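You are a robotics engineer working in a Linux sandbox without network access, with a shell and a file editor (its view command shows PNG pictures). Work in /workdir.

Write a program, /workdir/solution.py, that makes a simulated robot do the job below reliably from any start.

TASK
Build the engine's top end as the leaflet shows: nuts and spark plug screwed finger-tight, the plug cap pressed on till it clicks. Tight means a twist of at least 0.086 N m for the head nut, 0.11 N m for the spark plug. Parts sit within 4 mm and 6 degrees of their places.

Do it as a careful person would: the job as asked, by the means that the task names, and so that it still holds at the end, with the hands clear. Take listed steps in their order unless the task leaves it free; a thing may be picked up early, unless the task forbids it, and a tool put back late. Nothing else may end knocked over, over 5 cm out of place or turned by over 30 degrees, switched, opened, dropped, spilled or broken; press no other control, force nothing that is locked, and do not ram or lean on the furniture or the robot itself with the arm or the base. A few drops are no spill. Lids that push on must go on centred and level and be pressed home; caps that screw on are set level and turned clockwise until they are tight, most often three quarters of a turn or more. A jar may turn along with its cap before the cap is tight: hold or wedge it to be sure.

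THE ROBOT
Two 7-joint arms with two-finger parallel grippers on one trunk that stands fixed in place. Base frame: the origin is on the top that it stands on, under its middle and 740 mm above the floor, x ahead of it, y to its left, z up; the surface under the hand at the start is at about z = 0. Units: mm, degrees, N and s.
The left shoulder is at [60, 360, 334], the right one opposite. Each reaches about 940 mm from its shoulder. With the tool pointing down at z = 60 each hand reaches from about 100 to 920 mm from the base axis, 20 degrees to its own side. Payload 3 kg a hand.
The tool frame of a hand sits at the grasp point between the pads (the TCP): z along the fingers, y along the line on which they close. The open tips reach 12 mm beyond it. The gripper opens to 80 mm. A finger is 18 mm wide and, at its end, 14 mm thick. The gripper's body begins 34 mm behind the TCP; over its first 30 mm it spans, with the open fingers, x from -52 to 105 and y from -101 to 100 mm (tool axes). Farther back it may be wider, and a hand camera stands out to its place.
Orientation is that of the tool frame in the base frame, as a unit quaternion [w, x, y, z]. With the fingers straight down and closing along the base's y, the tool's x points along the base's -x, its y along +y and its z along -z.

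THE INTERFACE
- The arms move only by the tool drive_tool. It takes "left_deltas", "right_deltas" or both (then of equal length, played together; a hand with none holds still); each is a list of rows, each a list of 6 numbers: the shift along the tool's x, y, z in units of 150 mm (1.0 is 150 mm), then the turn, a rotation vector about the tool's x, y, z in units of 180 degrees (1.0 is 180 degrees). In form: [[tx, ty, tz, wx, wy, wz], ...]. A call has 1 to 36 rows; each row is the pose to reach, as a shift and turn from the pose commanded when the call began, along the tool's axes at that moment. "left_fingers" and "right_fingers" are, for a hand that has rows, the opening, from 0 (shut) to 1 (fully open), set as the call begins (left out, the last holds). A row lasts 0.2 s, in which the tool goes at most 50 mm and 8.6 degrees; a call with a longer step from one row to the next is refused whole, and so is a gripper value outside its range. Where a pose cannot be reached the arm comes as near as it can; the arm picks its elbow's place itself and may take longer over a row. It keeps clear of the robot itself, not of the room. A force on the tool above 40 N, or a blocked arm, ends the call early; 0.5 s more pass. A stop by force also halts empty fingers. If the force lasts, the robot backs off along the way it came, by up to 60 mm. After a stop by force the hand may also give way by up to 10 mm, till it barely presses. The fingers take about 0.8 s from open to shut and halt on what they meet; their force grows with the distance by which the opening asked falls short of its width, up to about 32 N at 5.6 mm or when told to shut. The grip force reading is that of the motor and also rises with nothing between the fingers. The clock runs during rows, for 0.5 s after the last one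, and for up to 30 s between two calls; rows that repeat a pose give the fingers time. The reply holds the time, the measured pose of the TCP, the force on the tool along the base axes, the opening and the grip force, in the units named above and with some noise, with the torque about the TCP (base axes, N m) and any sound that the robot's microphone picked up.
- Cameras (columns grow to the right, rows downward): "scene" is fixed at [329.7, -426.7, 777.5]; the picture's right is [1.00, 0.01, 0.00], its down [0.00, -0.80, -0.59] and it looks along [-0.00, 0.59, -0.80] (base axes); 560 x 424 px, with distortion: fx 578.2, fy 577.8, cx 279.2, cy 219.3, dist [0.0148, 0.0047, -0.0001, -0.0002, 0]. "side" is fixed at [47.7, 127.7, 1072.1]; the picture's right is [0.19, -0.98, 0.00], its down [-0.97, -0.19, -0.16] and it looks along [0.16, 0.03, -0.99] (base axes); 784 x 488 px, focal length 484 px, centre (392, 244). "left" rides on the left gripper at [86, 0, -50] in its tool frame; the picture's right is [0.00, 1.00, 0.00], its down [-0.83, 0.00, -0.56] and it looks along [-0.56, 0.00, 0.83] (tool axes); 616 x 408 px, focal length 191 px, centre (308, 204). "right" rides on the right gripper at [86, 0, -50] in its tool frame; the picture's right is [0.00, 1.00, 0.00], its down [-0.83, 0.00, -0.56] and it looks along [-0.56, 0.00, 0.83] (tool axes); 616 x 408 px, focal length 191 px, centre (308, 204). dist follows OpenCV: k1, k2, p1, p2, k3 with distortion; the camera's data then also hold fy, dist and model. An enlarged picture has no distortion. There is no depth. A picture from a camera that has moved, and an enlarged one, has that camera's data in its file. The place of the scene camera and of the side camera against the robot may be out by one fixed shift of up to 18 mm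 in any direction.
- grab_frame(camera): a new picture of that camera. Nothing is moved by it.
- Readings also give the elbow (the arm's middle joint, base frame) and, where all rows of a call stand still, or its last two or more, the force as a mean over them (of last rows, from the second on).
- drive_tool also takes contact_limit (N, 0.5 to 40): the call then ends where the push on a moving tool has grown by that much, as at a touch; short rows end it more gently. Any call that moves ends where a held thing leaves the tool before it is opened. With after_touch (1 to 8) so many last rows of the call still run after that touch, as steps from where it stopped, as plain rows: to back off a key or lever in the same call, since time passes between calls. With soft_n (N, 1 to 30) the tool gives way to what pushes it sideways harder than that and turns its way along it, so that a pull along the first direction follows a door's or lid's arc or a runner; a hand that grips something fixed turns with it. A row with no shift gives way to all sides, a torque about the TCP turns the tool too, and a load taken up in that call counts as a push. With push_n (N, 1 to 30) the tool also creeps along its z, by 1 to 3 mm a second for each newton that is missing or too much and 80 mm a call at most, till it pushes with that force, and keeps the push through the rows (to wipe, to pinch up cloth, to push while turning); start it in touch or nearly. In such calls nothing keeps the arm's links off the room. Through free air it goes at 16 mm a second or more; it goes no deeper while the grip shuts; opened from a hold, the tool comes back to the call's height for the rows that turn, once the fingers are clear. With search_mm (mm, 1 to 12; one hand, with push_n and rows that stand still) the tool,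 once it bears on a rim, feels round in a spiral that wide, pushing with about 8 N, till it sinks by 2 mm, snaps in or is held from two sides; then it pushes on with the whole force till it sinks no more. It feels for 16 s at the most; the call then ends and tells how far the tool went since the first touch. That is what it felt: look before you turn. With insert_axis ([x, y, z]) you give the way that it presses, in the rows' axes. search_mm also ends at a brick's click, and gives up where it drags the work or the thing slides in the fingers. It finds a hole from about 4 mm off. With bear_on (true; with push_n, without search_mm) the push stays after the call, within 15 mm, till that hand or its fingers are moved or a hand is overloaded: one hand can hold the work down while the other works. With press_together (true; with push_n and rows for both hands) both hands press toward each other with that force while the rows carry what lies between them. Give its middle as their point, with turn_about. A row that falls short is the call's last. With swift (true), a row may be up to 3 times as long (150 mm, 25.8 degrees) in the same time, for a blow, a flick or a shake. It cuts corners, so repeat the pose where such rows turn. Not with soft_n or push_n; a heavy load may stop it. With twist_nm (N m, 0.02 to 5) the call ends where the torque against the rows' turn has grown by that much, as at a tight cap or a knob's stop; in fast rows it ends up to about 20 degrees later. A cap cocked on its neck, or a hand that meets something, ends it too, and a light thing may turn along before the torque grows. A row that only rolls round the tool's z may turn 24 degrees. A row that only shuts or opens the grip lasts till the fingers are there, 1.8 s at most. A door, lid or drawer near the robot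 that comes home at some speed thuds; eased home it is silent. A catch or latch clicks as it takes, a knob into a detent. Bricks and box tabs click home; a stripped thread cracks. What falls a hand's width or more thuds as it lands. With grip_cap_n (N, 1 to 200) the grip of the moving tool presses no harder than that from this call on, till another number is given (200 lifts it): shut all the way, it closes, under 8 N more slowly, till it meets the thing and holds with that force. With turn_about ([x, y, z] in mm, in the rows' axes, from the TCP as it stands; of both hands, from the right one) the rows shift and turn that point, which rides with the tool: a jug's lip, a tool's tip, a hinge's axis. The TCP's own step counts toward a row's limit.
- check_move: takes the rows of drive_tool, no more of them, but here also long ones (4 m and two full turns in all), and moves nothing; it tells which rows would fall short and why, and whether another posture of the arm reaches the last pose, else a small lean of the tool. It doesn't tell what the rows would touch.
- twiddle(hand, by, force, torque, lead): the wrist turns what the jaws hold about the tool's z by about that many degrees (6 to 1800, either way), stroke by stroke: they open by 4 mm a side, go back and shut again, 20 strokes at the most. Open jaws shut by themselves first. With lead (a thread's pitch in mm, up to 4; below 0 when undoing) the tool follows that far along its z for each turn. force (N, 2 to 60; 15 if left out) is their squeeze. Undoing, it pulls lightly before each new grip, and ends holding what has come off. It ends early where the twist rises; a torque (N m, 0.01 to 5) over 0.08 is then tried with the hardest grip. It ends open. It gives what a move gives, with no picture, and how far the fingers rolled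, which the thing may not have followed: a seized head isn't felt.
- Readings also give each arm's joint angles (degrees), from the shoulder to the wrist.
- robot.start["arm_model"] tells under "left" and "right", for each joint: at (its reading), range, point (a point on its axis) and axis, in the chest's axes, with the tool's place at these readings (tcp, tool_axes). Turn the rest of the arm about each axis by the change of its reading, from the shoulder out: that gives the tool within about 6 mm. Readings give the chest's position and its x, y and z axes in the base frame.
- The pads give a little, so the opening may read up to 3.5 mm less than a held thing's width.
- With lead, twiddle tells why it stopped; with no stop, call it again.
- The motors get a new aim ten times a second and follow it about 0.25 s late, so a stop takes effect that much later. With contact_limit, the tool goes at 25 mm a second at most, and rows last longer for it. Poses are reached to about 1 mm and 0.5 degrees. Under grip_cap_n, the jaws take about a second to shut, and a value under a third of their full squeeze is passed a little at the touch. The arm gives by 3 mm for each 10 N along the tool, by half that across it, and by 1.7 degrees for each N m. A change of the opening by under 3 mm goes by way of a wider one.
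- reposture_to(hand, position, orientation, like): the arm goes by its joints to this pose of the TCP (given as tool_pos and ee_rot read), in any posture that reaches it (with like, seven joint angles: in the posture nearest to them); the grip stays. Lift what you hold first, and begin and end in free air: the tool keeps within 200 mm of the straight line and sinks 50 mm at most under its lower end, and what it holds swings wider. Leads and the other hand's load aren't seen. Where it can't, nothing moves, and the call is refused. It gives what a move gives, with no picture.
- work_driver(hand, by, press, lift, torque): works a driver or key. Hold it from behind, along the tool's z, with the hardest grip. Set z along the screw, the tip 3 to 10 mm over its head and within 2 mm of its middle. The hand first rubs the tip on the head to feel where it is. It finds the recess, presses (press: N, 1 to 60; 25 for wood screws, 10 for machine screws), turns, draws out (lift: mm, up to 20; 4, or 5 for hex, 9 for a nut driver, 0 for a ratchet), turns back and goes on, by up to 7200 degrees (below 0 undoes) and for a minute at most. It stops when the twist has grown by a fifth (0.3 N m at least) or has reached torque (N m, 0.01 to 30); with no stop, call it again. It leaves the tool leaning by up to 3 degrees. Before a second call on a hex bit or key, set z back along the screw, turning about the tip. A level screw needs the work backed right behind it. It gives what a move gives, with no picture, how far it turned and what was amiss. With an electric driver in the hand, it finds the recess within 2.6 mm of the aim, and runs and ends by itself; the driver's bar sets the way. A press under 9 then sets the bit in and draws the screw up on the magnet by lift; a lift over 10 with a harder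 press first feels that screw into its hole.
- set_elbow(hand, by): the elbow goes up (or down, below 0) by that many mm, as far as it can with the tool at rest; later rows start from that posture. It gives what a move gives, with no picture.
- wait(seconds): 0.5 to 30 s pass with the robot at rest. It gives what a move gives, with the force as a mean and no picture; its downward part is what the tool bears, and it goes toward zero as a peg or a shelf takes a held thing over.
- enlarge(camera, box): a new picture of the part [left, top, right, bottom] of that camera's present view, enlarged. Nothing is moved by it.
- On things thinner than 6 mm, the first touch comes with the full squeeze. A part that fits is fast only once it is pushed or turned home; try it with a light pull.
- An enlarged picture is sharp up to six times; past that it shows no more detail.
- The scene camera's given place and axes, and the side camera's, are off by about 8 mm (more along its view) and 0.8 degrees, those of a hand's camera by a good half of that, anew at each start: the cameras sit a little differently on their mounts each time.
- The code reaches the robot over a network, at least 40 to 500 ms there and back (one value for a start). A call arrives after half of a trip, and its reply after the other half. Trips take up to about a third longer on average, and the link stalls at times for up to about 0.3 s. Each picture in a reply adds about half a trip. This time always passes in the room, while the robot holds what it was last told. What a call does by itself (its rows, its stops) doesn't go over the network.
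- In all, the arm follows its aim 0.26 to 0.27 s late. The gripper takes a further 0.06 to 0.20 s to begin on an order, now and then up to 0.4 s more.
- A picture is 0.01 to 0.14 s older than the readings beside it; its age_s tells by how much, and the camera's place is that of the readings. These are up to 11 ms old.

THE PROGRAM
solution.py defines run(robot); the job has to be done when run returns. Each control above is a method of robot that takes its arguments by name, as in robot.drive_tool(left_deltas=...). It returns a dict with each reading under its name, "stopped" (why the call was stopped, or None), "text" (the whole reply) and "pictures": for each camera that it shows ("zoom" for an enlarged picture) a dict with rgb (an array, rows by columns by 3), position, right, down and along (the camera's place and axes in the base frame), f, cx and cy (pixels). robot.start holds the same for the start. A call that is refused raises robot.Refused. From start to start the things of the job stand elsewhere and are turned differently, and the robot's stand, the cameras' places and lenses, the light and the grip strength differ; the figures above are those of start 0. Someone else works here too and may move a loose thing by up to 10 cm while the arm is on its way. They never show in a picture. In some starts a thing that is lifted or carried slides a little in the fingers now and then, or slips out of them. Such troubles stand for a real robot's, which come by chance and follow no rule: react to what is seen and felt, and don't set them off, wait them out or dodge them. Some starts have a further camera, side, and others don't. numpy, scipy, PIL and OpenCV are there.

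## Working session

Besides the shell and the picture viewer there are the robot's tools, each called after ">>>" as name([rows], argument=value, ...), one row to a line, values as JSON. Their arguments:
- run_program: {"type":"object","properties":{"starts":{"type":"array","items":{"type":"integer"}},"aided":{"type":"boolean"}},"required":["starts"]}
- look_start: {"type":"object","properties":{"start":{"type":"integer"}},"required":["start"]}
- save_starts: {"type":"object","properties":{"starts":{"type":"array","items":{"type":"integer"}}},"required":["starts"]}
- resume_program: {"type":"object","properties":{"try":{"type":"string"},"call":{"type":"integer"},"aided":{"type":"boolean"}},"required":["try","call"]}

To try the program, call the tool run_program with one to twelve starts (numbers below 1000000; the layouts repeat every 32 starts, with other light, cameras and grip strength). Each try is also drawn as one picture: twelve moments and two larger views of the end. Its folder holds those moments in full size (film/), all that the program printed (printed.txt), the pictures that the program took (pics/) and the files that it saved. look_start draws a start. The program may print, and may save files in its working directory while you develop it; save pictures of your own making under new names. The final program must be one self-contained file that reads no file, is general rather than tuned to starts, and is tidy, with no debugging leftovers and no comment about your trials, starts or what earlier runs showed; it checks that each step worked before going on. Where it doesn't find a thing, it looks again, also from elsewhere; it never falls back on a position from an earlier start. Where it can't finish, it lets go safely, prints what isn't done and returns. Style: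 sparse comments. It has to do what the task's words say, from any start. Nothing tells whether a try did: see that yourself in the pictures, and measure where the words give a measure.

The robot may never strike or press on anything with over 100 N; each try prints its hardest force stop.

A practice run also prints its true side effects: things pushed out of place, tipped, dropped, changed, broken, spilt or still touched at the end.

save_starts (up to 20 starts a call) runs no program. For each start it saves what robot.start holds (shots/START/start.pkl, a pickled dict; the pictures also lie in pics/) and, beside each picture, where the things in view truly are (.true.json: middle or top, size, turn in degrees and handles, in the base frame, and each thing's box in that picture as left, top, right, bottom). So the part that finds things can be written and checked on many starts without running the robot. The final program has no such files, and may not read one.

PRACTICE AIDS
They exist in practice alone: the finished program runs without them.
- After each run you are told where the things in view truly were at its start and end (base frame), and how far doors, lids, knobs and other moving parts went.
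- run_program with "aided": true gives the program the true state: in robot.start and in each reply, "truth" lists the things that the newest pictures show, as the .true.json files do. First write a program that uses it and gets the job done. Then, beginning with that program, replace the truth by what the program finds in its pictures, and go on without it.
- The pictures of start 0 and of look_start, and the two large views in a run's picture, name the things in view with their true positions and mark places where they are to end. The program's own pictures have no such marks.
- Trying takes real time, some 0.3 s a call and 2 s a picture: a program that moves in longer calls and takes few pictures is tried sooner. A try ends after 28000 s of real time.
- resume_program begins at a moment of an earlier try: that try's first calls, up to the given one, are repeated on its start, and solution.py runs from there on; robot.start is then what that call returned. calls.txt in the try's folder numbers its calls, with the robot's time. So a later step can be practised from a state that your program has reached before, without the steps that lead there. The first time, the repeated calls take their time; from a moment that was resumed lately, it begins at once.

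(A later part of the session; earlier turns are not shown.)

```bash
cd /workdir; cat src/90_job* src/95_run*
```

```text
class Seat:
    """Where a part goes on the engine, with the heights of its foot as it enters, as the hand stops, and at rest."""

    def __init__(self, name, place, yaws, entry, stop, rest, push=4.0, pitch=0.0, torque=0.0):
        self.kind, self.place, self.yaws = KINDS[name], place, yaws
        self.entry, self.stop, self.rest = entry, stop, rest
        self.push, self.pitch, self.torque = push, pitch, torque
        self.clicks, self.hangs = name == "plug cap", name == "base gasket"
        self.slides = stop > rest and not pitch and not self.clicks
        self.slack = min(5.0, 0.38 * (entry - stop))

    def pose(self, height, yaw=None):
        return upright((*self.place, height), self.yaws[0] if yaw is None else yaw)


LEAFLET_STEPS = [
    Seat("reed valve", (0, POCKET_Y), (90, 270), POCKET_TOP, 54, 54),
    *[Seat("dowel", stud, ANY, STUD_TOP, 159, 93, 3.5) for stud in STUDS[::2]],
    Seat("base gasket", (0, 0), SQUARE, STUD_TOP, 166, DECK, 2.5),
    Seat("barrel", (0, 0), (-90,), STUD_TOP, 101.5, 101.5, 6),
    Seat("head gasket", (0, 0), SQUARE, STUD_TOP, 172, 167.5, 2.5),
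    Seat("head", (0, 0), (90, 270), STUD_TOP, 169, 169, 5),
    *[Seat("nut", stud, ANY, STUD_TOP, 199, 193, pitch=1.0, torque=0.11) for stud in STUDS],
    Seat("spark plug", (0, 0), ANY, 193, 186.6, 180.6, pitch=1.25, torque=0.14),
    Seat("plug cap", (0, 0), ANY, 253, 216.6, 215.6)]


class Job:
    def __init__(self, robot):
        self.cell = Cell(robot)
        self.finder, self.planner = Finder(self.cell), Planner(self.cell)
        self.hands = Hands(self.cell, self.finder, self.planner)
        self.built = []

    @property
    def turner(self):
        """The arm that turns the threads: the one farther off, whose elbow has room for the strokes."""
        return max(self.cell.ready, key=lambda arm: norm(arm.shoulder - self.cell.engine.p))

    def own(self, arm, pose):
        """A pose on the engine as this arm measured it."""
        return arm.engine @ self.cell.engine.inv @ pose

    def shut_in(self, thing):
        """Whether the engine will have grown over a loose part by the time that it is needed."""
        cell, steps = self.cell, LEAFLET_STEPS[len(self.built):]
        before = steps[:max(k for k, seat in enumerate(steps) if seat.kind is thing.kind)]
        if not before or norm((thing.middle - cell.engine.p)[:2]) > 260:
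            return False
        with cell.supposing([thing], [s.within(cell.engine @ seat.pose(seat.rest)) for seat in before for s in seat.kind.solids]):
            return not self.planner.liftable(thing, 40)

    def think_ahead(self, seat):
        """Before a bulky part goes on, moves away the loose parts that it would shut in."""
        stuck = []
        for _ in range(10 if seat.kind.name in ("reed valve", "barrel") else 0):
            thing = next((t for t in self.cell.things if t not in stuck and self.shut_in(t)), None)
            if thing is None:
                break
            if not self.hands.relocate(thing):
                stuck.append(thing)

    def fetch(self, seat):
        """Gets a part for a seat into a hand, by way of a better place if need be: (arm, goal)."""
        cell, kind = self.cell, seat.kind
        goals = [(0, [cell.engine @ seat.pose(z, yaw) for z in (seat.entry + 8, seat.stop)]) for yaw in seat.yaws]
        ways = [(0, [self.turner]), (100, None)] if seat.pitch else [(45, None), (100, None)]
        for _ in range(12):
            if not any(thing.kind is kind for thing in cell.things):
                self.finder.search(kind)
            things = [thing for thing in cell.things if thing.kind is kind]
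            if not things:
                raise Failed(f"the {kind.name} was not found")
            for (lean, arms), thing in itertools.product(ways, things):
                choice = self.planner.choose(thing, goals, lean, arms)
                if choice:
                    arm, grip, goal = choice
                    if self.hands.take(arm, thing, grip):
                        return arm, goal
                    break
            else:
                if not any(self.hands.relocate(thing) for thing in things):
                    self.planner.barred.clear()
                    self.finder.missed += things
                    cell.things = [thing for thing in cell.things if thing not in things]
                    cell.lost += [(kind, thing.middle) for thing in things]
                    raise Failed(f"no hand gets at the {kind.name}")
        raise Failed(f"the {kind.name} could not be picked up")

    def host(self, arm, seat):
        """The shape that shows best where a seat is, its pose as this arm takes it, and its name."""
        name = {"spark plug": "head", "plug cap": "spark plug", "nut": "head"}.get(seat.kind.name)
        for thing in self.built:
            if thing.kind.name == name:
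                return thing.kind.shape, self.own(arm, thing.pose), name
        return ENGINE, arm.engine, "engine"

    def line_up(self, arm, seat, goal):
        """Sets the held part just over its seat, by one view that shows both."""
        view = self.hands.measure(arm)
        shape, pose, name = self.host(arm, seat)
        view = self.cell.screened(view, (name,)).behind([s.within(arm.carried) for s in seat.kind.solids])
        shift, fit = register(view, shape, pose, doubt=0.5)
        log("host", shift, fit, pose.p - arm.engine.p)
        note(view, {"engine": "ENGINE"}.get(name, name), pose + shift)
        sight = goal.p - view.pose.p
        goal += shift - sight * shift[2] / sight[2]
        if name != "engine" and not any(seat.place):
            goal += (pose.p - arm.engine.p) * LEVEL
        arm.move((goal - 3 * Z) @ arm.held.inv)

    def bring(self, seat):
        """Fetches a part and feeds it into its seat; gives the arm that holds it."""
        self.think_ahead(seat)
        arm, goal = self.fetch(seat)
        goal = [self.own(arm, pose) for pose in goal]
        self.cell.go(arm, [pose @ arm.held.inv for pose in goal])
        arm.weigh()
        for firm in (1, 1, 1.5, 2):
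            if arm.carried.p[2] > arm.engine.p[2] + seat.entry - 7:
                arm.shift(Z * (goal[0].p[2] - arm.carried.p[2]), 5)
                self.line_up(arm, seat, goal[0])
            else:
                arm.shift(5 * Z, 2)
                self.hands.measure(arm)
                arm.move(nudged(arm.aim, wrap(goal[0].yaw - arm.carried.yaw) * vec(0, 0, 0, 0, 0, 1), arm.carried.p))
            if self.hands.feed(arm, seat, seat.stop, firm * seat.push) or seat.pitch and self.hands.resists(arm):
                return arm
        raise Failed(f"the {seat.kind.name} does not go in")

    def regrip(self, seat, thing):
        """Takes hold of a part that is on its seat but not home, and feeds it farther; gives the arm."""
        hands, height = self.hands, self.cell.engine.local(thing.pose.p)[2]
        stop = min(seat.stop, height - 5.5) if seat.slides else seat.stop
        goals = [(0, [thing.pose + 3 * Z, thing.pose + min(0, stop - height) * Z])]
        choice = seat.pitch and self.planner.choose(thing, goals, 0, [self.turner])
        choice = choice or self.planner.choose(thing, goals, 0 if seat.pitch else 80)
        if not choice:
            raise Failed(f"no hand gets at the {seat.kind.name} on its seat")
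        arm, grip, _ = choice
        log("regrip", seat.kind.name, arm.side, grip.pose.p, height)
        thing = Thing(thing.kind, self.own(arm, thing.pose))
        if not (hands.hover(arm, thing.pose @ grip.pose, grip.opening) and hands.descend(arm, thing.pose @ grip.pose)):
            raise Failed(f"the hand did not get to the {seat.kind.name} on its seat")
        arm.weigh()
        hands.seize(arm, thing, grip)
        if height > stop + 1.5 and not hands.feed(arm, seat, stop, 1.5 * seat.push):
            raise Failed(f"the {seat.kind.name} goes no farther")
        return arm

    def smooth_down(self, seat, thing):
        """Presses a gasket that hangs on the dowels down over them, wiping it to and fro; gives the arm."""
        hands, flat = self.hands, Thing(seat.kind, self.cell.engine @ seat.pose(seat.rest))
        choice = self.planner.pressing(flat)
        if not choice:
            self.planner.barred.clear()
            raise Failed(f"no hand gets at the {seat.kind.name} on its seat")
        arm, tool = choice
        self.planner.barred.append(choice)
        log("smooth", arm.side, tool.R[:, 2], thing.pose.p[2])
        held, tool = tool.inv @ flat.pose, self.own(arm, tool)
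        if not (hands.hover(arm, tool, 70) and hands.descend(arm, tool + Z * max(12, thing.pose.p[2] - seat.rest + 4))):
            raise Failed(f"the hand did not get to the {seat.kind.name} on its seat")
        arm.grip(56.5)
        arm.weigh()
        arm.thing, arm.held, arm.width = flat, held, 0.0
        hands.feed(arm, seat, seat.rest + 1 - seat.slack, 5)
        arm.shift(3 * Z)
        return arm

    def screw(self, arm, seat):
        """Turns the held part down till it is tight; False if this hand is not placed for that."""
        if (arm.pose @ Pose(R=DOWN)).tilt > 5 or norm(arm.held.p[:2]) > 4:
            return False
        foot, arm.thing = arm.held.p, None
        for _ in range(7):
            following = arm.engine.local(arm.pose.at(foot))[2] > seat.rest - 1
            reply = self.cell.call("twiddle", hand=arm.side, by=1500, lead=seat.pitch if following else 0.1, torque=seat.torque, force=15)
            arm.aim, why = arm.pose, reply["stopped"] or ""
            log("twiddle", reply["fingers rolled"], why, arm.engine.local(arm.pose.at(foot)), arm.force, arm.q, arm.link_gap(arm.q[None]))
            if "twist" in why:
                return True
            if why:
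                break
        arm.grip(arm.width + 9)
        return False

    def press(self, arm):
        """Presses the held cap on till it clicks, or is found to be fast already."""
        for _ in range(14):
            reply = arm.shift(-1.5 * Z, hold=1)
            log("press", arm.force, arm.engine.local(arm.carried.p), reply.get("heard"))
            if reply.get("heard"):
                return True
            if arm.force[2] > 28:
                break
        return self.hands.resists(arm)

    def withdraw(self, arm, seat):
        if arm.thing:
            self.hands.let_go(arm)
        arm.shift(Z * max(10, max(STUD_TOP, seat.stop + seat.kind.top) + 32 - arm.pose.p[2]))

    def inspect(self, seat):
        """The part as it sits on its seat, or None if it does not show there from any of three sides."""
        cell, kind = self.cell, seat.kind
        sides = [cell.engine.yaw + a for a in (-25, 25) if seat.hangs]  # from there the piston hides the dowels
        top = cell.engine.at((*seat.place, seat.rest + kind.top))
        heights = np.arange(seat.rest - 1, min(seat.entry + 2, seat.rest + (40 if seat.slides else 70)))
        for _ in range(3 if seat.slides else 2):
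            arm, whole = cell.close_view(top, kind.size + 80, 45, sides, ("engine",) * int(kind.size > 60))
            if arm is None:
                break
            shape, pose, name = self.host(arm, seat)
            frame = arm.engine + register(cell.screened(whole, (name,)), shape, pose, doubt=0.5)[0]
            view = cell.screened(whole, ("engine",)).behind([s.grown(-0.3).within(arm.engine) for s in CASE[1:4]])
            poses = [frame @ seat.pose(h) for h in heights]
            if kind.name == "dowel":
                scores = rim_scores(view, poses)
            elif seat.hangs:
                scores = sheet_scores(view.behind([s.within(arm.engine) for s in CASE[7:11]]), poses)
            elif seat.slides:
                scores = np.array([2.0 * tinted(GASKET_FACE, 0.15, 1, 6)(view, pose, kind.shape) for pose in poses])
            else:
                poses, scores = edge_scores(kind, view, poses)
            pose = poses[scores.argmax()]
            log("inspect", kind.name, frame.p - arm.engine.p, frame.local(pose.p) - seat.pose(seat.rest).p, scores.max(), scores[:12])
            note(view, kind.name, pose)
            if scores.max() > 1:
                high = frame.local(pose.p)[2] - seat.rest
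                if high < (1.5 if seat.pitch else 3.5):
                    pose -= high * Z
                if not seat.slides and kind.period:
                    start = pose
                    pose = nudged(start, adjust(kind.shape, [view], lambda x, _: nudged(start, x), (1, 1, 0.02, 0.02, 0.02, 3), (1, 0.5, 0.25)))
                    log("  sits", frame.local(pose.p) - seat.pose(seat.rest).p, wrap(pose.yaw - frame.yaw, 90))
                return Thing(kind, cell.engine @ frame.inv @ pose)
        return None

    def free_hand(self, arm, seat):
        """Leaves a held part on its seat if it has entered it, else puts it down on the bench."""
        cell = self.cell
        cell.call("wait", seconds=1)
        foot = arm.engine.local(arm.carried.p)
        if arm.opening < 0.5 * arm.width:
            cell.lost.append((arm.thing.kind, arm.carried.p))
            arm.thing = None
            arm.grip(arm.width + 6)
        elif arm.thing.kind is seat.kind and norm(foot[:2] - seat.place) < 4 and seat.rest - 5 < foot[2] < seat.entry - 3:
            self.withdraw(arm, seat)
        else:
            cell.rise(arm)
            choice = self.planner.placing(arm, arm.thing, Grip(arm.held.inv, arm.width, 80), self.planner.clearings(arm.thing), {})
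            self.hands.set_down(arm, choice[1] if choice else [arm.thing.pose + Z * h for h in (40, 0)])

    def recover(self, seat):
        for arm, _ in itertools.product(self.cell.arms, range(3)):
            if arm.thing:
                with contextlib.suppress(Failed):
                    self.free_hand(arm, seat)
        if any(arm.thing for arm in self.cell.arms):
            raise Failed("a part could not be put down")

    def attempt(self, seat, thing):
        """Brings a part to its seat, or on from where it sticks there; True if all felt right to the end."""
        try:
            arm = (self.smooth_down if seat.hangs else self.regrip)(seat, thing) if thing else self.bring(seat)
            if seat.pitch:
                fast = bool(thing or arm is self.turner) and self.screw(arm, seat)
            else:
                fast = not seat.clicks or self.press(arm)
            self.withdraw(arm, seat)
            return fast
        except Failed as trouble:
            log("TROUBLE", trouble)
            self.recover(seat)
            return False

    def mount(self, seat):
        """Does one step of the leaflet, going on from wherever a mishap leaves the part."""
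        cell, finder, kind = self.cell, self.finder, seat.kind
        seated = Thing(kind, cell.engine @ seat.pose(seat.rest))
        thing, retries, unseen = None, 0, 0
        for count in range(9):
            retries += bool(thing)
            fast = self.attempt(seat, thing)
            lost, cell.lost = cell.lost, []
            if count % 3 == 2:
                finder.missed.clear()
            thing = self.inspect(seat) if finder.missing(kind) > 0 else None
            if thing and thing.pose.p[2] < seated.pose.p[2] + 1 and (fast or not (seat.pitch or seat.clicks)):
                return thing
            if thing and seat.slides and (retries > 3 or kind.name == "head gasket"):
                return seated
            for other, place in lost + [(kind, seated.middle)] * (not any(k is kind for k, _ in lost)):
                if finder.missing(other) > 0 and not (thing and other is kind):
                    finder.search(other, place)
            if fast and not thing and finder.missing(kind) > 0:
                return seated  # felt to go home, and it lies nowhere else
            unseen += not (thing or any(other.kind is kind for other in cell.things))
            if unseen == 3:
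                raise Failed(f"the {kind.name} was not found")
        raise Failed(f"the {kind.name} could not be fitted")

    def build(self):
        cell = self.cell
        for seat in LEAFLET_STEPS[len(self.built):]:
            thing = self.mount(seat)
            self.built.append(thing)
            cell.wanted.remove(seat.kind.name)
            cell.fixed[seat.kind.name] = cell.fixed.get(seat.kind.name, []) + thing.solids()

    def finish(self):
        """Lets go of whatever is held, on what is below it, and lifts the hands clear."""
        for arm in self.cell.arms:
            with contextlib.suppress(Failed):
                if arm.thing:
                    arm.weigh()
                    self.hands.lower(arm, -5, 3)
                    self.hands.let_go(arm)
            arm.thing = None
            with contextlib.suppress(Failed):
                self.cell.rise(arm)


def run(robot):
    job = Job(robot)
    try:
        prepare(job.cell)
        job.finder.find_leaflet()
        job.finder.survey()
        job.build()
    except Failed as trouble:
        print(f"Stopped: {trouble}.")
    finally:
        job.finish()
    left = [seat.kind.name for seat in LEAFLET_STEPS[len(job.built):]]
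    print(f"Not done: {', '.join(left)}." if left else "The top end is built.")
```

```bash
cd /workdir; cat src/75_find* src/85_hands*
```

```text
BENCH = (-310, 250), (-440, 400)
SURE, CLOSE, LIKELY, DOUBTFUL = 0.75, 0.62, 0.55, 0.42
LOOKOUTS = [[(-100, 170), (-100, -200), (70, 170), (70, -200)], [(-200, -20), (140, 0), (-40, 300), (-40, -330)],
            [(-230, 270), (150, 300), (-230, -330), (150, -330)]]


def find_engine(cell):
    """The crankcase's rough pose, from whichever camera shows it."""
    rests = [upright((0, 0, 0), yaw) for yaw in range(0, 360, 10)]
    cameras = [c for c in ("scene", "left", "side", "right") if c in cell.robot.start["pictures"]]
    for arm in [None] + cell.arms:
        if arm:
            cell.go(arm, [hand_pose((330, 0.7 * arm.shoulder[1], 480), 0, 20)])
        for camera in [arm.side, "scene"] if arm else cameras:
            wide, found = View(cell.picture(camera)), [(0, None)]
            for pose in sweep(ENGINE, wide, rests, grid((100, 650), (-700, 800), 8), 8, 3):
                middle, size = pose.at((0, -25, 90)), vec(*wide.rgb.shape[1::-1])
                half = size / 2 * np.clip(290 * wide.scale(middle) / size[1], 1 / 6, 0.9)
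                centre = np.clip(wide.project(middle), half, size - half)
                view = View(cell.picture(camera, np.r_[centre - half, centre + half]))
                pose = nudged(pose, adjust(ENGINE, [view], lambda x, _: nudged(pose, x), (10, 10, 10, 1, 1, 5), (4, 2, 1, 0.7)))
                found.append((match(ENGINE, [view], [pose], 0.7)[0] * view.shows(pose.at(ENGINE.points)).mean(), pose))
            score, pose = max(found, key=lambda f: f[0])
            log("engine", camera, [round(f[0], 2) for f in found], pose and pose.p)
            if score > 0.22:
                return upright(pose.p * vec(1, 1, 0), pose.yaw)
    raise Failed("the crankcase was not found")


def calibrate(cell, arm):
    """Finds how a camera truly sits on its hand, and the engine's exact pose, from views all round it."""
    engine, views, target = cell.engine, [], cell.engine.at((0, -25, 100))
    near = np.degrees(np.arctan2(*(arm.shoulder - target)[1::-1]))
    for azimuth, elevation in ((near - 75, 55), (near - 30, 88), (near, 50), (near + 75, 55), (near + 140, 70)):
        if cell.go_look(arm, target, [(azimuth + d, elevation + e, r, 2 * abs(d) + 2 * abs(e) + abs(r - 280) / 2)
                                      for d in (0, -20, 20, -40, 40) for e in (0, -15, 15) for r in (280, 360)], ("engine",)):
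            views.append(cell.look(arm, target, 240))
    if len(views) < 3:
        return False

    def place(x, view):
        return view.pose @ (view.given @ nudged(Pose(), x[:6])).inv @ nudged(engine, np.r_[x[6:9], 0, 0, x[9]])

    def misses(x):
        return np.concatenate([x / spread] + [(v.project(place(x, v).at(corners)) - uv).ravel() / 8 for v, uv in zip(views, seen)])

    spread = vec(6, 6, 8, 0.7, 0.7, 0.7, 25, 25, 0.7, 2)
    corners = square(25, 55, 0, y=-30)
    corners = np.vstack([corners, corners * 0.5 + 200 * Z])
    seen = [view.project((engine + register(view, ENGINE, engine, 55)[0]).at(corners)) for view in views]
    x = least_squares(misses, np.zeros(10), loss="soft_l1").x
    x = adjust(ENGINE, views, place, spread, (2.5, 1.5, 0.8, 0.4, 0.25, 0.25), x)
    arm.mount = nudged(Pose(), x[:6])
    arm.engine = nudged(engine, np.r_[x[6:9], 0, 0, x[9]])
    log("calibrated", x, np.array([match(ENGINE, [v], [place(x, v)], 0.3)[0] for v in views]))
    return sum(match(ENGINE, [v], [place(x, v)], 0.3)[0] > 0.28 for v in views) >= 3


def prepare(cell):
    """Finds the engine and makes the hands' cameras ready."""
    cell.fixed["unseen"] = [Solid((0, 2000), (-2000, 2000), (0, 280))]
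    engine = find_engine(cell)
    cell.furnish(engine, 35)
    cell.fixed["unseen"] = [Solid(*BENCH, (0, 75), 0, engine),
                            Solid((-340, 340), (0, 300), (0, 310), 0, engine @ upright((90, 0, 0), -90) @ SHEET)]
    for arm in sorted(cell.arms, key=lambda a: norm(a.shoulder - engine.p)):
        for _ in range(2 if norm((arm.shoulder - engine.p)[:2]) < 850 else 0):
            if calibrate(cell, arm):
                cell.ready.append(arm)
                cell.furnish(cell.ready[0].engine)
                break
    if not cell.ready:
        raise Failed("the crankcase could not be measured")


class Finder:
    """Finds the parts in the hands' pictures and keeps the cell's list of things up to date."""

    def __init__(self, cell):
        self.cell = cell
        self.sights, self.examined, self.missed = [], [], []

    def spots(self, kind, area, anywhere):
        """The free places in an area of the engine's frame where a part could lie, at the height of what bears it."""
        flat = grid(*area, kind.grain)
        shelves = [CASE[0], HOLDER[0]] + RACK[1:] * (kind.shape is GASKET) + HOLDER[1:] * anywhere
        spots = self.cell.engine.at(np.vstack([flat] + [flat[s.distance(flat + Z) < 0] + s.bounds[2, 1] * Z for s in shelves]))
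        solids = self.cell.solids(("bench", "unseen")) + [s.grown(-8) for a in self.cell.arms for s in a.base[1:]]
        return spots[gap(solids, (spots + Z * min(kind.top / 2, 5))[:, None], most=5) > 0.5]

    @staticmethod
    def shown(kind, view, pose):
        """The share of a part's edges that nothing hides."""
        return view.edges(kind.shape, pose)[2].sum() / kind.shape.seen_from(pose.local(view.pose.p))[2].sum()

    def score(self, kind, views, pose, known=False):
        """How surely a part shows at a pose, from 0 to about 1; each view may be out by a little."""
        total, count = 0.0, 0.15 if known else 0.3
        for view in views:
            shown = self.shown(kind, view, pose)
            if shown > 0.25:
                shift, fit = register(view, kind.shape, pose, doubt=0.8)
                likely = known or kind.looks(view, pose + shift, kind.shape)
                total, count = total + shown * fit * (1 if likely else 0.4), count + shown
        return total / count / kind.usual

    @staticmethod
    def promise(kind, views, pose):
        """A quick, rough score of a pose in all the views that show it."""
        fits = [match(kind.shape, [view], [pose], 0.6 * kind.grain)[0] * (1 if kind.looks(view, pose, kind.shape) else 0.6)
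                for view in views if view.shows(pose.at([kind.middle]))[0]]
        return sum(fits) / (len(fits) + 0.3)

    @staticmethod
    def fit(kind, views, pose, coarse, fine=0.8):
        """The pose near this one that fits the views best."""
        level = pose.tilt < 1
        spin = 8 if kind.period or not level else 0.02
        for width in (coarse, fine):
            pivot, start = pose.at(kind.middle), pose
            spread = (3, 3, 0.2, 0.02, 0.02, spin) if level else (3, 3, 1, 3, 3, spin)
            x = adjust(kind.shape, views, lambda x, _: nudged(start, x, pivot), spread, (width, width / 2))
            pose = nudged(start, x, pivot)
        if kind.period < 360:
            return pose
        return max((pose, pose @ upright((0, 0, 0), 180)), key=lambda p: sum(
            (match(kind.shape, [v], [p], 0.8)[0] - 0.15) * v.edges(kind.shape, p)[2].sum() for v in views))

    def candidates(self, kind, views, area, fallen=False):
        """Likely places of a kind of part in an area, as (score, thing)."""
        spots, found = self.spots(kind, area, fallen), []
        views = [self.cell.screened(view) for view in views]
        for view in views:
            poses = sweep(kind.shape, view, kind.fallen if fallen else kind.standing, spots, kind.grain, 8 if kind.size > 80 else 25)
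            for pose in sorted(poses, key=lambda p: -self.promise(kind, views, p))[:self.missing(kind) + 2]:
                if all(norm(pose.at(kind.middle) - thing.middle) > 2 * kind.grain + 3 or score < SURE for score, thing in found):
                    pose = self.fit(kind, views, pose, kind.grain)
                    found.append((self.score(kind, views, pose), Thing(kind, pose)))
            if sum(score > 0.9 for score, _ in found) >= self.missing(kind):
                break
        return found

    def missing(self, kind):
        return self.cell.wanted.count(kind.name) - sum(thing.kind is kind for thing in self.cell.things)

    def is_new(self, thing):
        core = thing.pose.at(thing.kind.middle + 0.5 * (thing.kind.skin - thing.kind.middle))
        return self.missing(thing.kind) > 0 and gap([s for other in self.cell.things for s in other.solids()], core) > 0

    def trust(self, thing, close=False):
        """A factor that falls each time that such a thing was reached for or, unless seen close, looked for there in vain."""
        vain = self.missed + ([] if close else self.examined)
        return 0.75 ** sum(t.kind is thing.kind and norm(t.middle - thing.middle) < thing.kind.size / 2 + 5 for t in vain)

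    def accept(self, found, least):
        for score, thing in sorted(found, key=lambda f: -f[0]):
            if score > least and self.is_new(thing):
                log("found", thing.kind.name, score, self.cell.engine.local(thing.middle), thing.pose.tilt, setattr(thing, "score", score))
                self.cell.things.append(thing)

    def examine(self, thing):
        """Looks closely, from two sides, at a doubtful sighting and takes in what is really there."""
        cell, sides = self.cell, []
        looks = [cell.close_view(thing.middle, thing.kind.size + 80, 55, sides, ("holder",)) for _ in range(2)]
        views = [view for arm, view in looks if arm]
        area = cell.engine.local(thing.middle)[:2, None] + vec(-1, 1) * (thing.kind.size / 2 + 10)
        found = self.candidates(thing.kind, views, area) + self.candidates(thing.kind, views, area, True)
        log("examined", thing.kind.name, cell.engine.local(thing.middle), len(views), [(t.kind.name, round(s, 2), round(t.pose.tilt)) for s, t in sorted(found, key=lambda f: -f[0])[:4]])
        self.accept([(score * self.trust(t, True), t) for score, t in found], CLOSE)
        if self.is_new(thing):
            self.examined.append(thing)

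    def detect(self, views, area, kinds):
        """Adds the missing parts that stand plainly in these views, large ones first, and examines doubtful signs of some kinds."""
        found = []
        for fallen, kind in itertools.product((False, True), sorted(KINDS.values(), key=lambda k: -k.size)):
            if self.missing(kind) > 0 and (kind in kinds or not fallen):
                found += self.candidates(kind, views, area, fallen)
                self.accept([(score * self.trust(thing), thing) for score, thing in found if thing.pose.tilt < 1], SURE)
                self.follow_up(found, kinds, LIKELY)
        self.follow_up(found, kinds, DOUBTFUL)

    def follow_up(self, found, kinds, least):
        for score, thing in sorted(found, key=lambda f: -f[0]):
            if thing.kind in kinds and score * self.trust(thing) > least and self.is_new(thing):
                found.remove((score, thing))
                self.examine(thing)

    def find_leaflet(self):
        """Finds the leaflet on its stand, which the arms have to keep clear of."""
        cell = self.cell
        target, rests = cell.engine.at((276, 0, 133)), [upright((0, 0, 0), cell.engine.yaw + a) for a in np.arange(-112, -67, 2)]
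        views, spots = [], cell.engine.at(grid((110, 290), (-190, 190), 6))
        for azimuth in (180, 140, 220):
            bearings = [(cell.engine.yaw + azimuth + a, e, r, 2 * abs(a) + abs(e - 50) + abs(r - 430) / 2)
                        for a in (0, -15, 15) for e in (40, 50, 60, 70) for r in (380, 430, 480)]
            arm = next((arm for arm in cell.ready if cell.go_look(arm, target, bearings)), None)
            if arm:
                views.append(cell.screened(cell.look(arm)))
                poses = [nudged(pose, adjust(LEAFLET, views, lambda x, _: nudged(pose, x), (15, 15, 0.5, 0.3, 0.3, 3), (8, 4, 2, 1)))
                         for pose in sweep(LEAFLET, views[-1], rests, spots, 8, 4)]
                fits = [match(LEAFLET, views, [pose], 1)[0] for pose in poses]
                log("leaflet", np.array(fits), [cell.engine.local(p.p) for p in poses])
                if max(fits, default=0) > 0.4:
                    note(views[-1], "LEAFLET", poses[np.argmax(fits)])
                    cell.fixed["leaflet"] = [Solid((-220, 220), (-3, 160), (-20, 308), 0, poses[np.argmax(fits)] @ SHEET)]
                    return
        cell.fixed["leaflet"] = [Solid((-340, 340), (0, 300), (0, 310), 0, cell.engine @ upright((150, 0, 0), -90) @ SHEET)]

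    def overlook(self, target, size, distance):
        """A view of a place from above and from a new side, as a list that is empty if no hand gets there."""
        used = [unit(eye - target) for place, eye in self.sights if norm(place - target) < 40]
        bearings = [(a, e, distance + d, 4 * (90 - e) + abs(d) + 250 * sum(u @ turn(Z, a) @ turn(Y, -e) @ X > 0.95 for u in used))
                    for a in range(0, 360, 30) for e in (90, 80, 65) for d in (0, 50, -50)]
        for arm in sorted(self.cell.ready, key=lambda a: norm(a.shoulder - target)):
            if self.cell.go_look(arm, target, bearings, self.cell.things + ["engine", "holder", "rack", *KINDS]):
                self.sights.append((target, (arm.pose @ LENS).p))
                return [self.cell.look(arm, target, size, 2)]
        return []

    def survey(self, kinds=tuple(KINDS.values()), rounds=2):
        """Looks over the whole bench, and again from elsewhere while one of these kinds is missing."""
        for lookouts in LOOKOUTS[:rounds]:
            self.detect([view for x, y in lookouts for view in self.overlook(self.cell.engine.at((x, y, 0)), 520, 430)], BENCH, kinds)
            if not any(self.missing(kind) for kind in kinds):
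                break
        self.cell.fixed.pop("unseen", None)

    def search(self, kind, around=None, views=()):
        """Looks for a missing part: first round a place, then everywhere."""
        count = self.missing(kind)
        if around is not None:
            area = self.cell.engine.local(around)[:2, None] + (-135, 135)
            self.accept([(score * self.trust(thing), thing) for score, thing in self.candidates(kind, views, area)], SURE)
            for _ in range(2):
                if self.missing(kind) == count:
                    self.detect(self.overlook(around * vec(1, 1, 0), 300, 300), area, [kind])
        if self.missing(kind) == count:
            self.survey([kind], len(LOOKOUTS))

    def confirm(self, thing, views, reach=0.0):
        """Corrects a thing's pose from close views, the newest first, and tells whether it may still be there."""
        kind, views = thing.kind, [self.cell.screened(view, (thing,)) for view in views]
        if self.shown(kind, views[0], thing.pose) < 0.3:
            log("hidden", kind.name)
            return True
        poses = [thing.pose]
        if reach:
            spots = thing.pose.p + grid((-reach, reach), (-reach, reach), kind.grain / 2)
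            poses += sweep(kind.shape, views[0], [Pose((0, 0, 0), thing.pose.R)], spots, kind.grain / 2)
        poses = [self.fit(kind, views, pose, kind.grain / 2 if reach else 0.8, 0.3) for pose in poses]
        scores = [self.score(kind, views[:1], pose, True) for pose in poses]
        log("confirm", kind.name, np.array(scores), poses[np.argmax(scores)].p - thing.pose.p)
        note(views[0], kind.name, poses[np.argmax(scores)])
        if max(scores) < (LIKELY if reach else DOUBTFUL):
            self.missed.append(thing)
            return False
        thing.pose = poses[np.argmax(scores)]
        return True


SIDE_STIFFNESS, DOWN_STIFFNESS, TWIST_GIVE = 6.6, 3.0, 1.7
LEVEL = vec(1, 1, 0)
WIPE = [(r * turn(Z, 327 * r) @ X, 0.8 * r * np.sin(k / 2)) for k, r in enumerate(np.sqrt(0.3 * np.arange(1, 32)))]


class Hands:
    """What the hands do with one thing: take it, feed it in, put it down or draw it aside."""

    def __init__(self, cell, finder, planner):
        self.cell, self.finder, self.planner = cell, finder, planner

    def hover(self, arm, tool, opening):
        """Brings the hand over a pose; False, and that pose is not chosen again, if it does not get there."""
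        arm.grip(opening)
        try:
            self.cell.go(arm, [tool + Z * HOVER, tool])
            return True
        except Failed as trouble:
            log(trouble)
            self.planner.barred.append((arm, tool))
            return False

    def descend(self, arm, tool):
        arm.move(tool + Z * 40)
        arm.move(tool, 5, contact_limit=6)
        if norm(arm.pose.p - tool.p) < 3:
            return True
        log("blocked", arm.pose.p - tool.p, arm.force)
        self.planner.barred.append((arm, tool))
        arm.move(tool + Z * HOVER)
        return False

    def touch(self, arm, push, depth):
        """Lowers the empty hand by small steps till it bears with `push`; False if it meets nothing within `depth`."""
        arm.weigh()
        for _ in range(int(depth / 0.7)):
            if arm.force[2] > push:
                return True
            arm.shift(-0.7 * Z)
        return False

    def seize(self, arm, thing, grip):
        if arm.pose.at(finger_skin(arm.opening))[:, 2].min() > thing.pose.at(thing.kind.corners)[:, 2].max() - 2:
            self.touch(arm, 2, 4)
        arm.grip(0)
        held = arm.pose.inv @ thing.pose
        log("gripped", arm.opening, arm.force, held.p)
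        if abs(arm.opening - grip.width) > 4.5:
            arm.grip(grip.opening)
            arm.shift(Z * HOVER)
            self.cell.lost.append((thing.kind, thing.middle))
            self.finder.missed.append(thing)
            raise Failed(f"the {thing.kind.name} was not gripped")
        arm.thing, arm.held, arm.width = thing, held + Y * (grip.pose.inv.p - held.p)[1], arm.opening

    def check_place(self, arm, thing, views, reach):
        """Looks whether a thing still lies as was planned for; if not, backs off and finds it again."""
        kind, planned = thing.kind, thing.pose
        views.insert(0, self.cell.look(arm, thing.middle, 1.1 * kind.size + 20))
        there = self.finder.confirm(thing, views, reach)
        moved = norm(thing.pose.at(kind.skin) - planned.at(kind.skin), axis=1).max()
        if there and moved < 4 + kind.size / 50:
            return True
        log("moved", there, moved)
        if not reach:
            arm.shift(Z * HOVER)
        if not there:
            self.cell.things.remove(thing)
            self.finder.search(kind, thing.middle, [self.cell.look(arm)])
        return False

    def take(self, arm, thing, grip):
        """Picks a thing up. False if it turns out to lie otherwise than was planned for."""
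        views = []
        log("take", thing.kind.name, arm.side, (thing.pose @ grip.pose @ Pose(R=DOWN)).tilt, grip.pose.p, grip.opening, self.cell.engine.local(thing.pose.p), thing.pose.tilt)
        if not (self.hover(arm, thing.pose @ grip.pose, grip.opening) and self.check_place(arm, thing, views, 8)
                and self.descend(arm, thing.pose @ grip.pose) and self.check_place(arm, thing, views, 0)):
            return False
        arm.move(thing.pose @ grip.pose, 10)
        self.cell.things.remove(thing)
        self.seize(arm, thing, grip)
        arm.shift(Z * 45, 10)
        return True

    def measure(self, arm):
        """Finds how the held thing sits in the fingers, and gives the view of it."""
        kind, tool, held = arm.thing.kind, arm.pose, arm.held
        whole = self.cell.look(arm, (tool @ held).p + Z * (kind.top / 2 - 8), kind.size + 40)
        view = self.cell.screened(whole)
        spread = (1, 0.5, 1, 2, 3, 3 if kind.period else 0.05)

        def fitted(start):
            x = adjust(kind.shape, [view], lambda x, _: tool @ nudged(start, x, np.zeros(3)), spread, (1.5, 0.8, 0.4, 0.25, 0.2))
            pose = nudged(start, x, np.zeros(3))
            return match(kind.shape, [view], [tool @ pose], 0.3)[0] / kind.usual, pose

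        fit, arm.held = fitted(held)
        log("in hand", arm.held.p - held.p, rotvec(arm.held.R @ held.R.T), fit, arm.opening)
        if fit < SURE:
            sag = -tool.R[2]
            slid, pose = max((fitted(nudged(held, np.r_[drop * sag, 0, swing, 0], np.zeros(3)))
                              for drop in (0, 3, 6) for swing in (0, -7, 7, -14, 14)), key=lambda f: f[0])
            log("  slid?", pose.p - held.p, rotvec(pose.R @ held.R.T), slid)
            if slid > fit + 0.15:
                arm.held = pose
        note(view, kind.name, tool @ arm.held)
        return whole

    def lower(self, arm, floor, push):
        """Lowers the held thing, giving way to the sides, till its foot is at the height `floor` or it bears with `push`."""
        calm = 0
        for _ in range(150):
            foot, force = arm.carried.p, arm.force
            if force[2] > push or foot[2] < floor + 0.4:
                break
            twist = arm.read("ft_torque")[2] - np.cross(foot - arm.pose.p, force)[2] / 1000
            side = force * LEVEL / SIDE_STIFFNESS * (norm(force[:2]) > 1.5)
            calm = 0 if force[2] > 1.8 else min(calm, 5) if side.any() else calm + 1
            far = calm > 7 and foot[2] - floor > 3
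            down = min(foot[2] - floor, 8 * (calm - 7), 30) if far else np.clip((push + 1 - force[2]) / DOWN_STIFFNESS, 0.5, 1.2)
            step = np.r_[side - down * Z, 0, 0, TWIST_GIVE * twist * (abs(twist) > 0.08)]
            stopped = arm.move(nudged(arm.aim, step, foot), 1.5, **{"contact_limit": push + 1} if far else {})["stopped"]
            if stopped:
                calm = 0
            trace(arm, "lower", down, stopped)

    def resists(self, arm):
        """Whether the held thing stays where it is under a light pull."""
        start, height = arm.aim, arm.pose.p[2]
        arm.shift(Z * (arm.force[2] + 3) / DOWN_STIFFNESS)
        for _ in range(3):
            if arm.force[2] < -2.5 or arm.pose.p[2] > height + 2:
                break
            arm.shift(0.7 * Z)
        held = arm.force[2] < -2.5
        log("pull", held, arm.force, arm.pose.p[2] - height)
        arm.move(start)
        return held

    def wipe(self, arm, goal, push):
        """Takes the held thing, as it bears on something, a short step toward a pose.

        It slides there; but a slim, tall thing would swing in the fingers, so that hops.
        """
        kind, now, aimed = arm.thing.kind, arm.carried, arm.aim @ arm.held
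        hops = kind.top > 40 and kind.size < 100
        miss = (goal.p - now.p) * LEVEL
        step = (now.p - aimed.p) * LEVEL + miss * min(1, (2.5 if hops else 1.2) / (norm(miss) + 1e-6))
        spin = wrap(now.yaw - aimed.yaw) + np.clip(wrap(goal.yaw - now.yaw), -0.7, 0.7)
        there = nudged(arm.aim, np.r_[step + Z * (arm.force[2] - push - 1) / DOWN_STIFFNESS, 0, 0, spin * (kind.period > 60)], aimed.p)
        up = Z * (arm.force[2] / DOWN_STIFFNESS + 1.2)
        arm.drive([arm.row(pose) for pose in [arm.aim + up, arm.aim + up, there + up, there + up] * int(hops) + [there]])

    def feed(self, arm, seat, stop, push):
        """Feeds the held thing down till its foot is at the height `stop`, wiping round where it catches; False if it fails."""
        line, bottom = (arm.aim @ arm.held).p, arm.engine.p[2] + stop
        caught, anchor, ways = np.inf, None, []
        for count in range(130):
            self.lower(arm, bottom - (0 if seat.slides else 3), push)
            now = arm.carried
            short, astray = now.p[2] - bottom, norm((now.p - line)[:2])
            if astray > 5.5 or seat.pitch and short < -2.5:
                log("astray", short, now.p - line)
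                return False
            if short < seat.slack or seat.pitch and short < 1.8 and count % 3 == 0 and self.resists(arm):
                log("fed", count, short, (now.p - line) @ turn(Z, arm.pose.yaw), arm.force)
                return True
            if now.p[2] < caught - 1.5:
                log("caught", count, short, (now.p - line) @ turn(Z, arm.pose.yaw), arm.force)
                caught, anchor, ways = now.p[2], arm.aim @ arm.held, list(WIPE)
            if not ways:
                break
            shift, spin = ways.pop(0)
            self.wipe(arm, Pose(anchor.p + shift, turn(Z, spin) @ anchor.R), push)
            trace(arm, "wipe", 0, None)
        log("not fed", short)
        return False

    def let_go(self, arm):
        thing = arm.thing
        thing.pose, arm.thing = arm.carried, None
        arm.grip(arm.opening + (8 if thing.kind.size < 80 else 14))
        return thing

    def set_down(self, arm, goal):
        self.cell.go(arm, [pose @ arm.held.inv for pose in goal])
        self.measure(arm)
        arm.move((goal[-1] + Z * 6) @ arm.held.inv, 10)
        arm.weigh()
        self.lower(arm, goal[-1].p[2] - 5, 2.5)
        log("set down", arm.engine.local(arm.carried.p), arm.force)
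        thing = self.let_go(arm)
        thing.pose = goal[-1] + (thing.pose.p - goal[-1].p) * LEVEL
        self.cell.things.append(thing)
        arm.shift(Z * HOVER)

    def drag(self, arm, thing, tool, shift):
        """Draws a thing along the bench with the shut fingers pressing on its top."""
        planned = thing.pose.p
        log("drag", thing.kind.name, arm.side, (tool @ Pose(R=DOWN)).tilt, self.cell.engine.local(planned), shift)
        if not (self.hover(arm, tool, 30) and self.check_place(arm, thing, [], 8)):
            return
        tool += thing.pose.p - planned
        arm.grip(0)
        if not self.descend(arm, tool + 4 * Z):
            return
        if self.touch(arm, 10, 12):
            start = arm.pose.p
            arm.shift(shift, 4, contact_limit=25)
            log("dragged", arm.pose.p - start, arm.force)
            thing.pose += (arm.pose.p - start) * LEVEL
        arm.shift(Z * HOVER, 10)
        arm.grip(40)
        self.check_place(arm, thing, [], 20)

    def relocate(self, thing, depth=0):
        """Does one thing toward getting a part into the open: moves it, or what is in the way. False if nothing can be done."""
        planner = self.planner
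        choice = planner.removal(thing)
        if not choice and depth < 2 and any(self.relocate(other, depth + 1) for other in planner.blockers(thing)):
            return True
        choice = choice or planner.removal(thing, scant=True)
        if choice:
            arm, grip, goal = choice
            if self.take(arm, thing, grip):
                self.set_down(arm, goal)
            return True
        way = planner.dragging(thing)
        if way:
            self.drag(way[0], thing, *way[1:])
        return bool(way)
```

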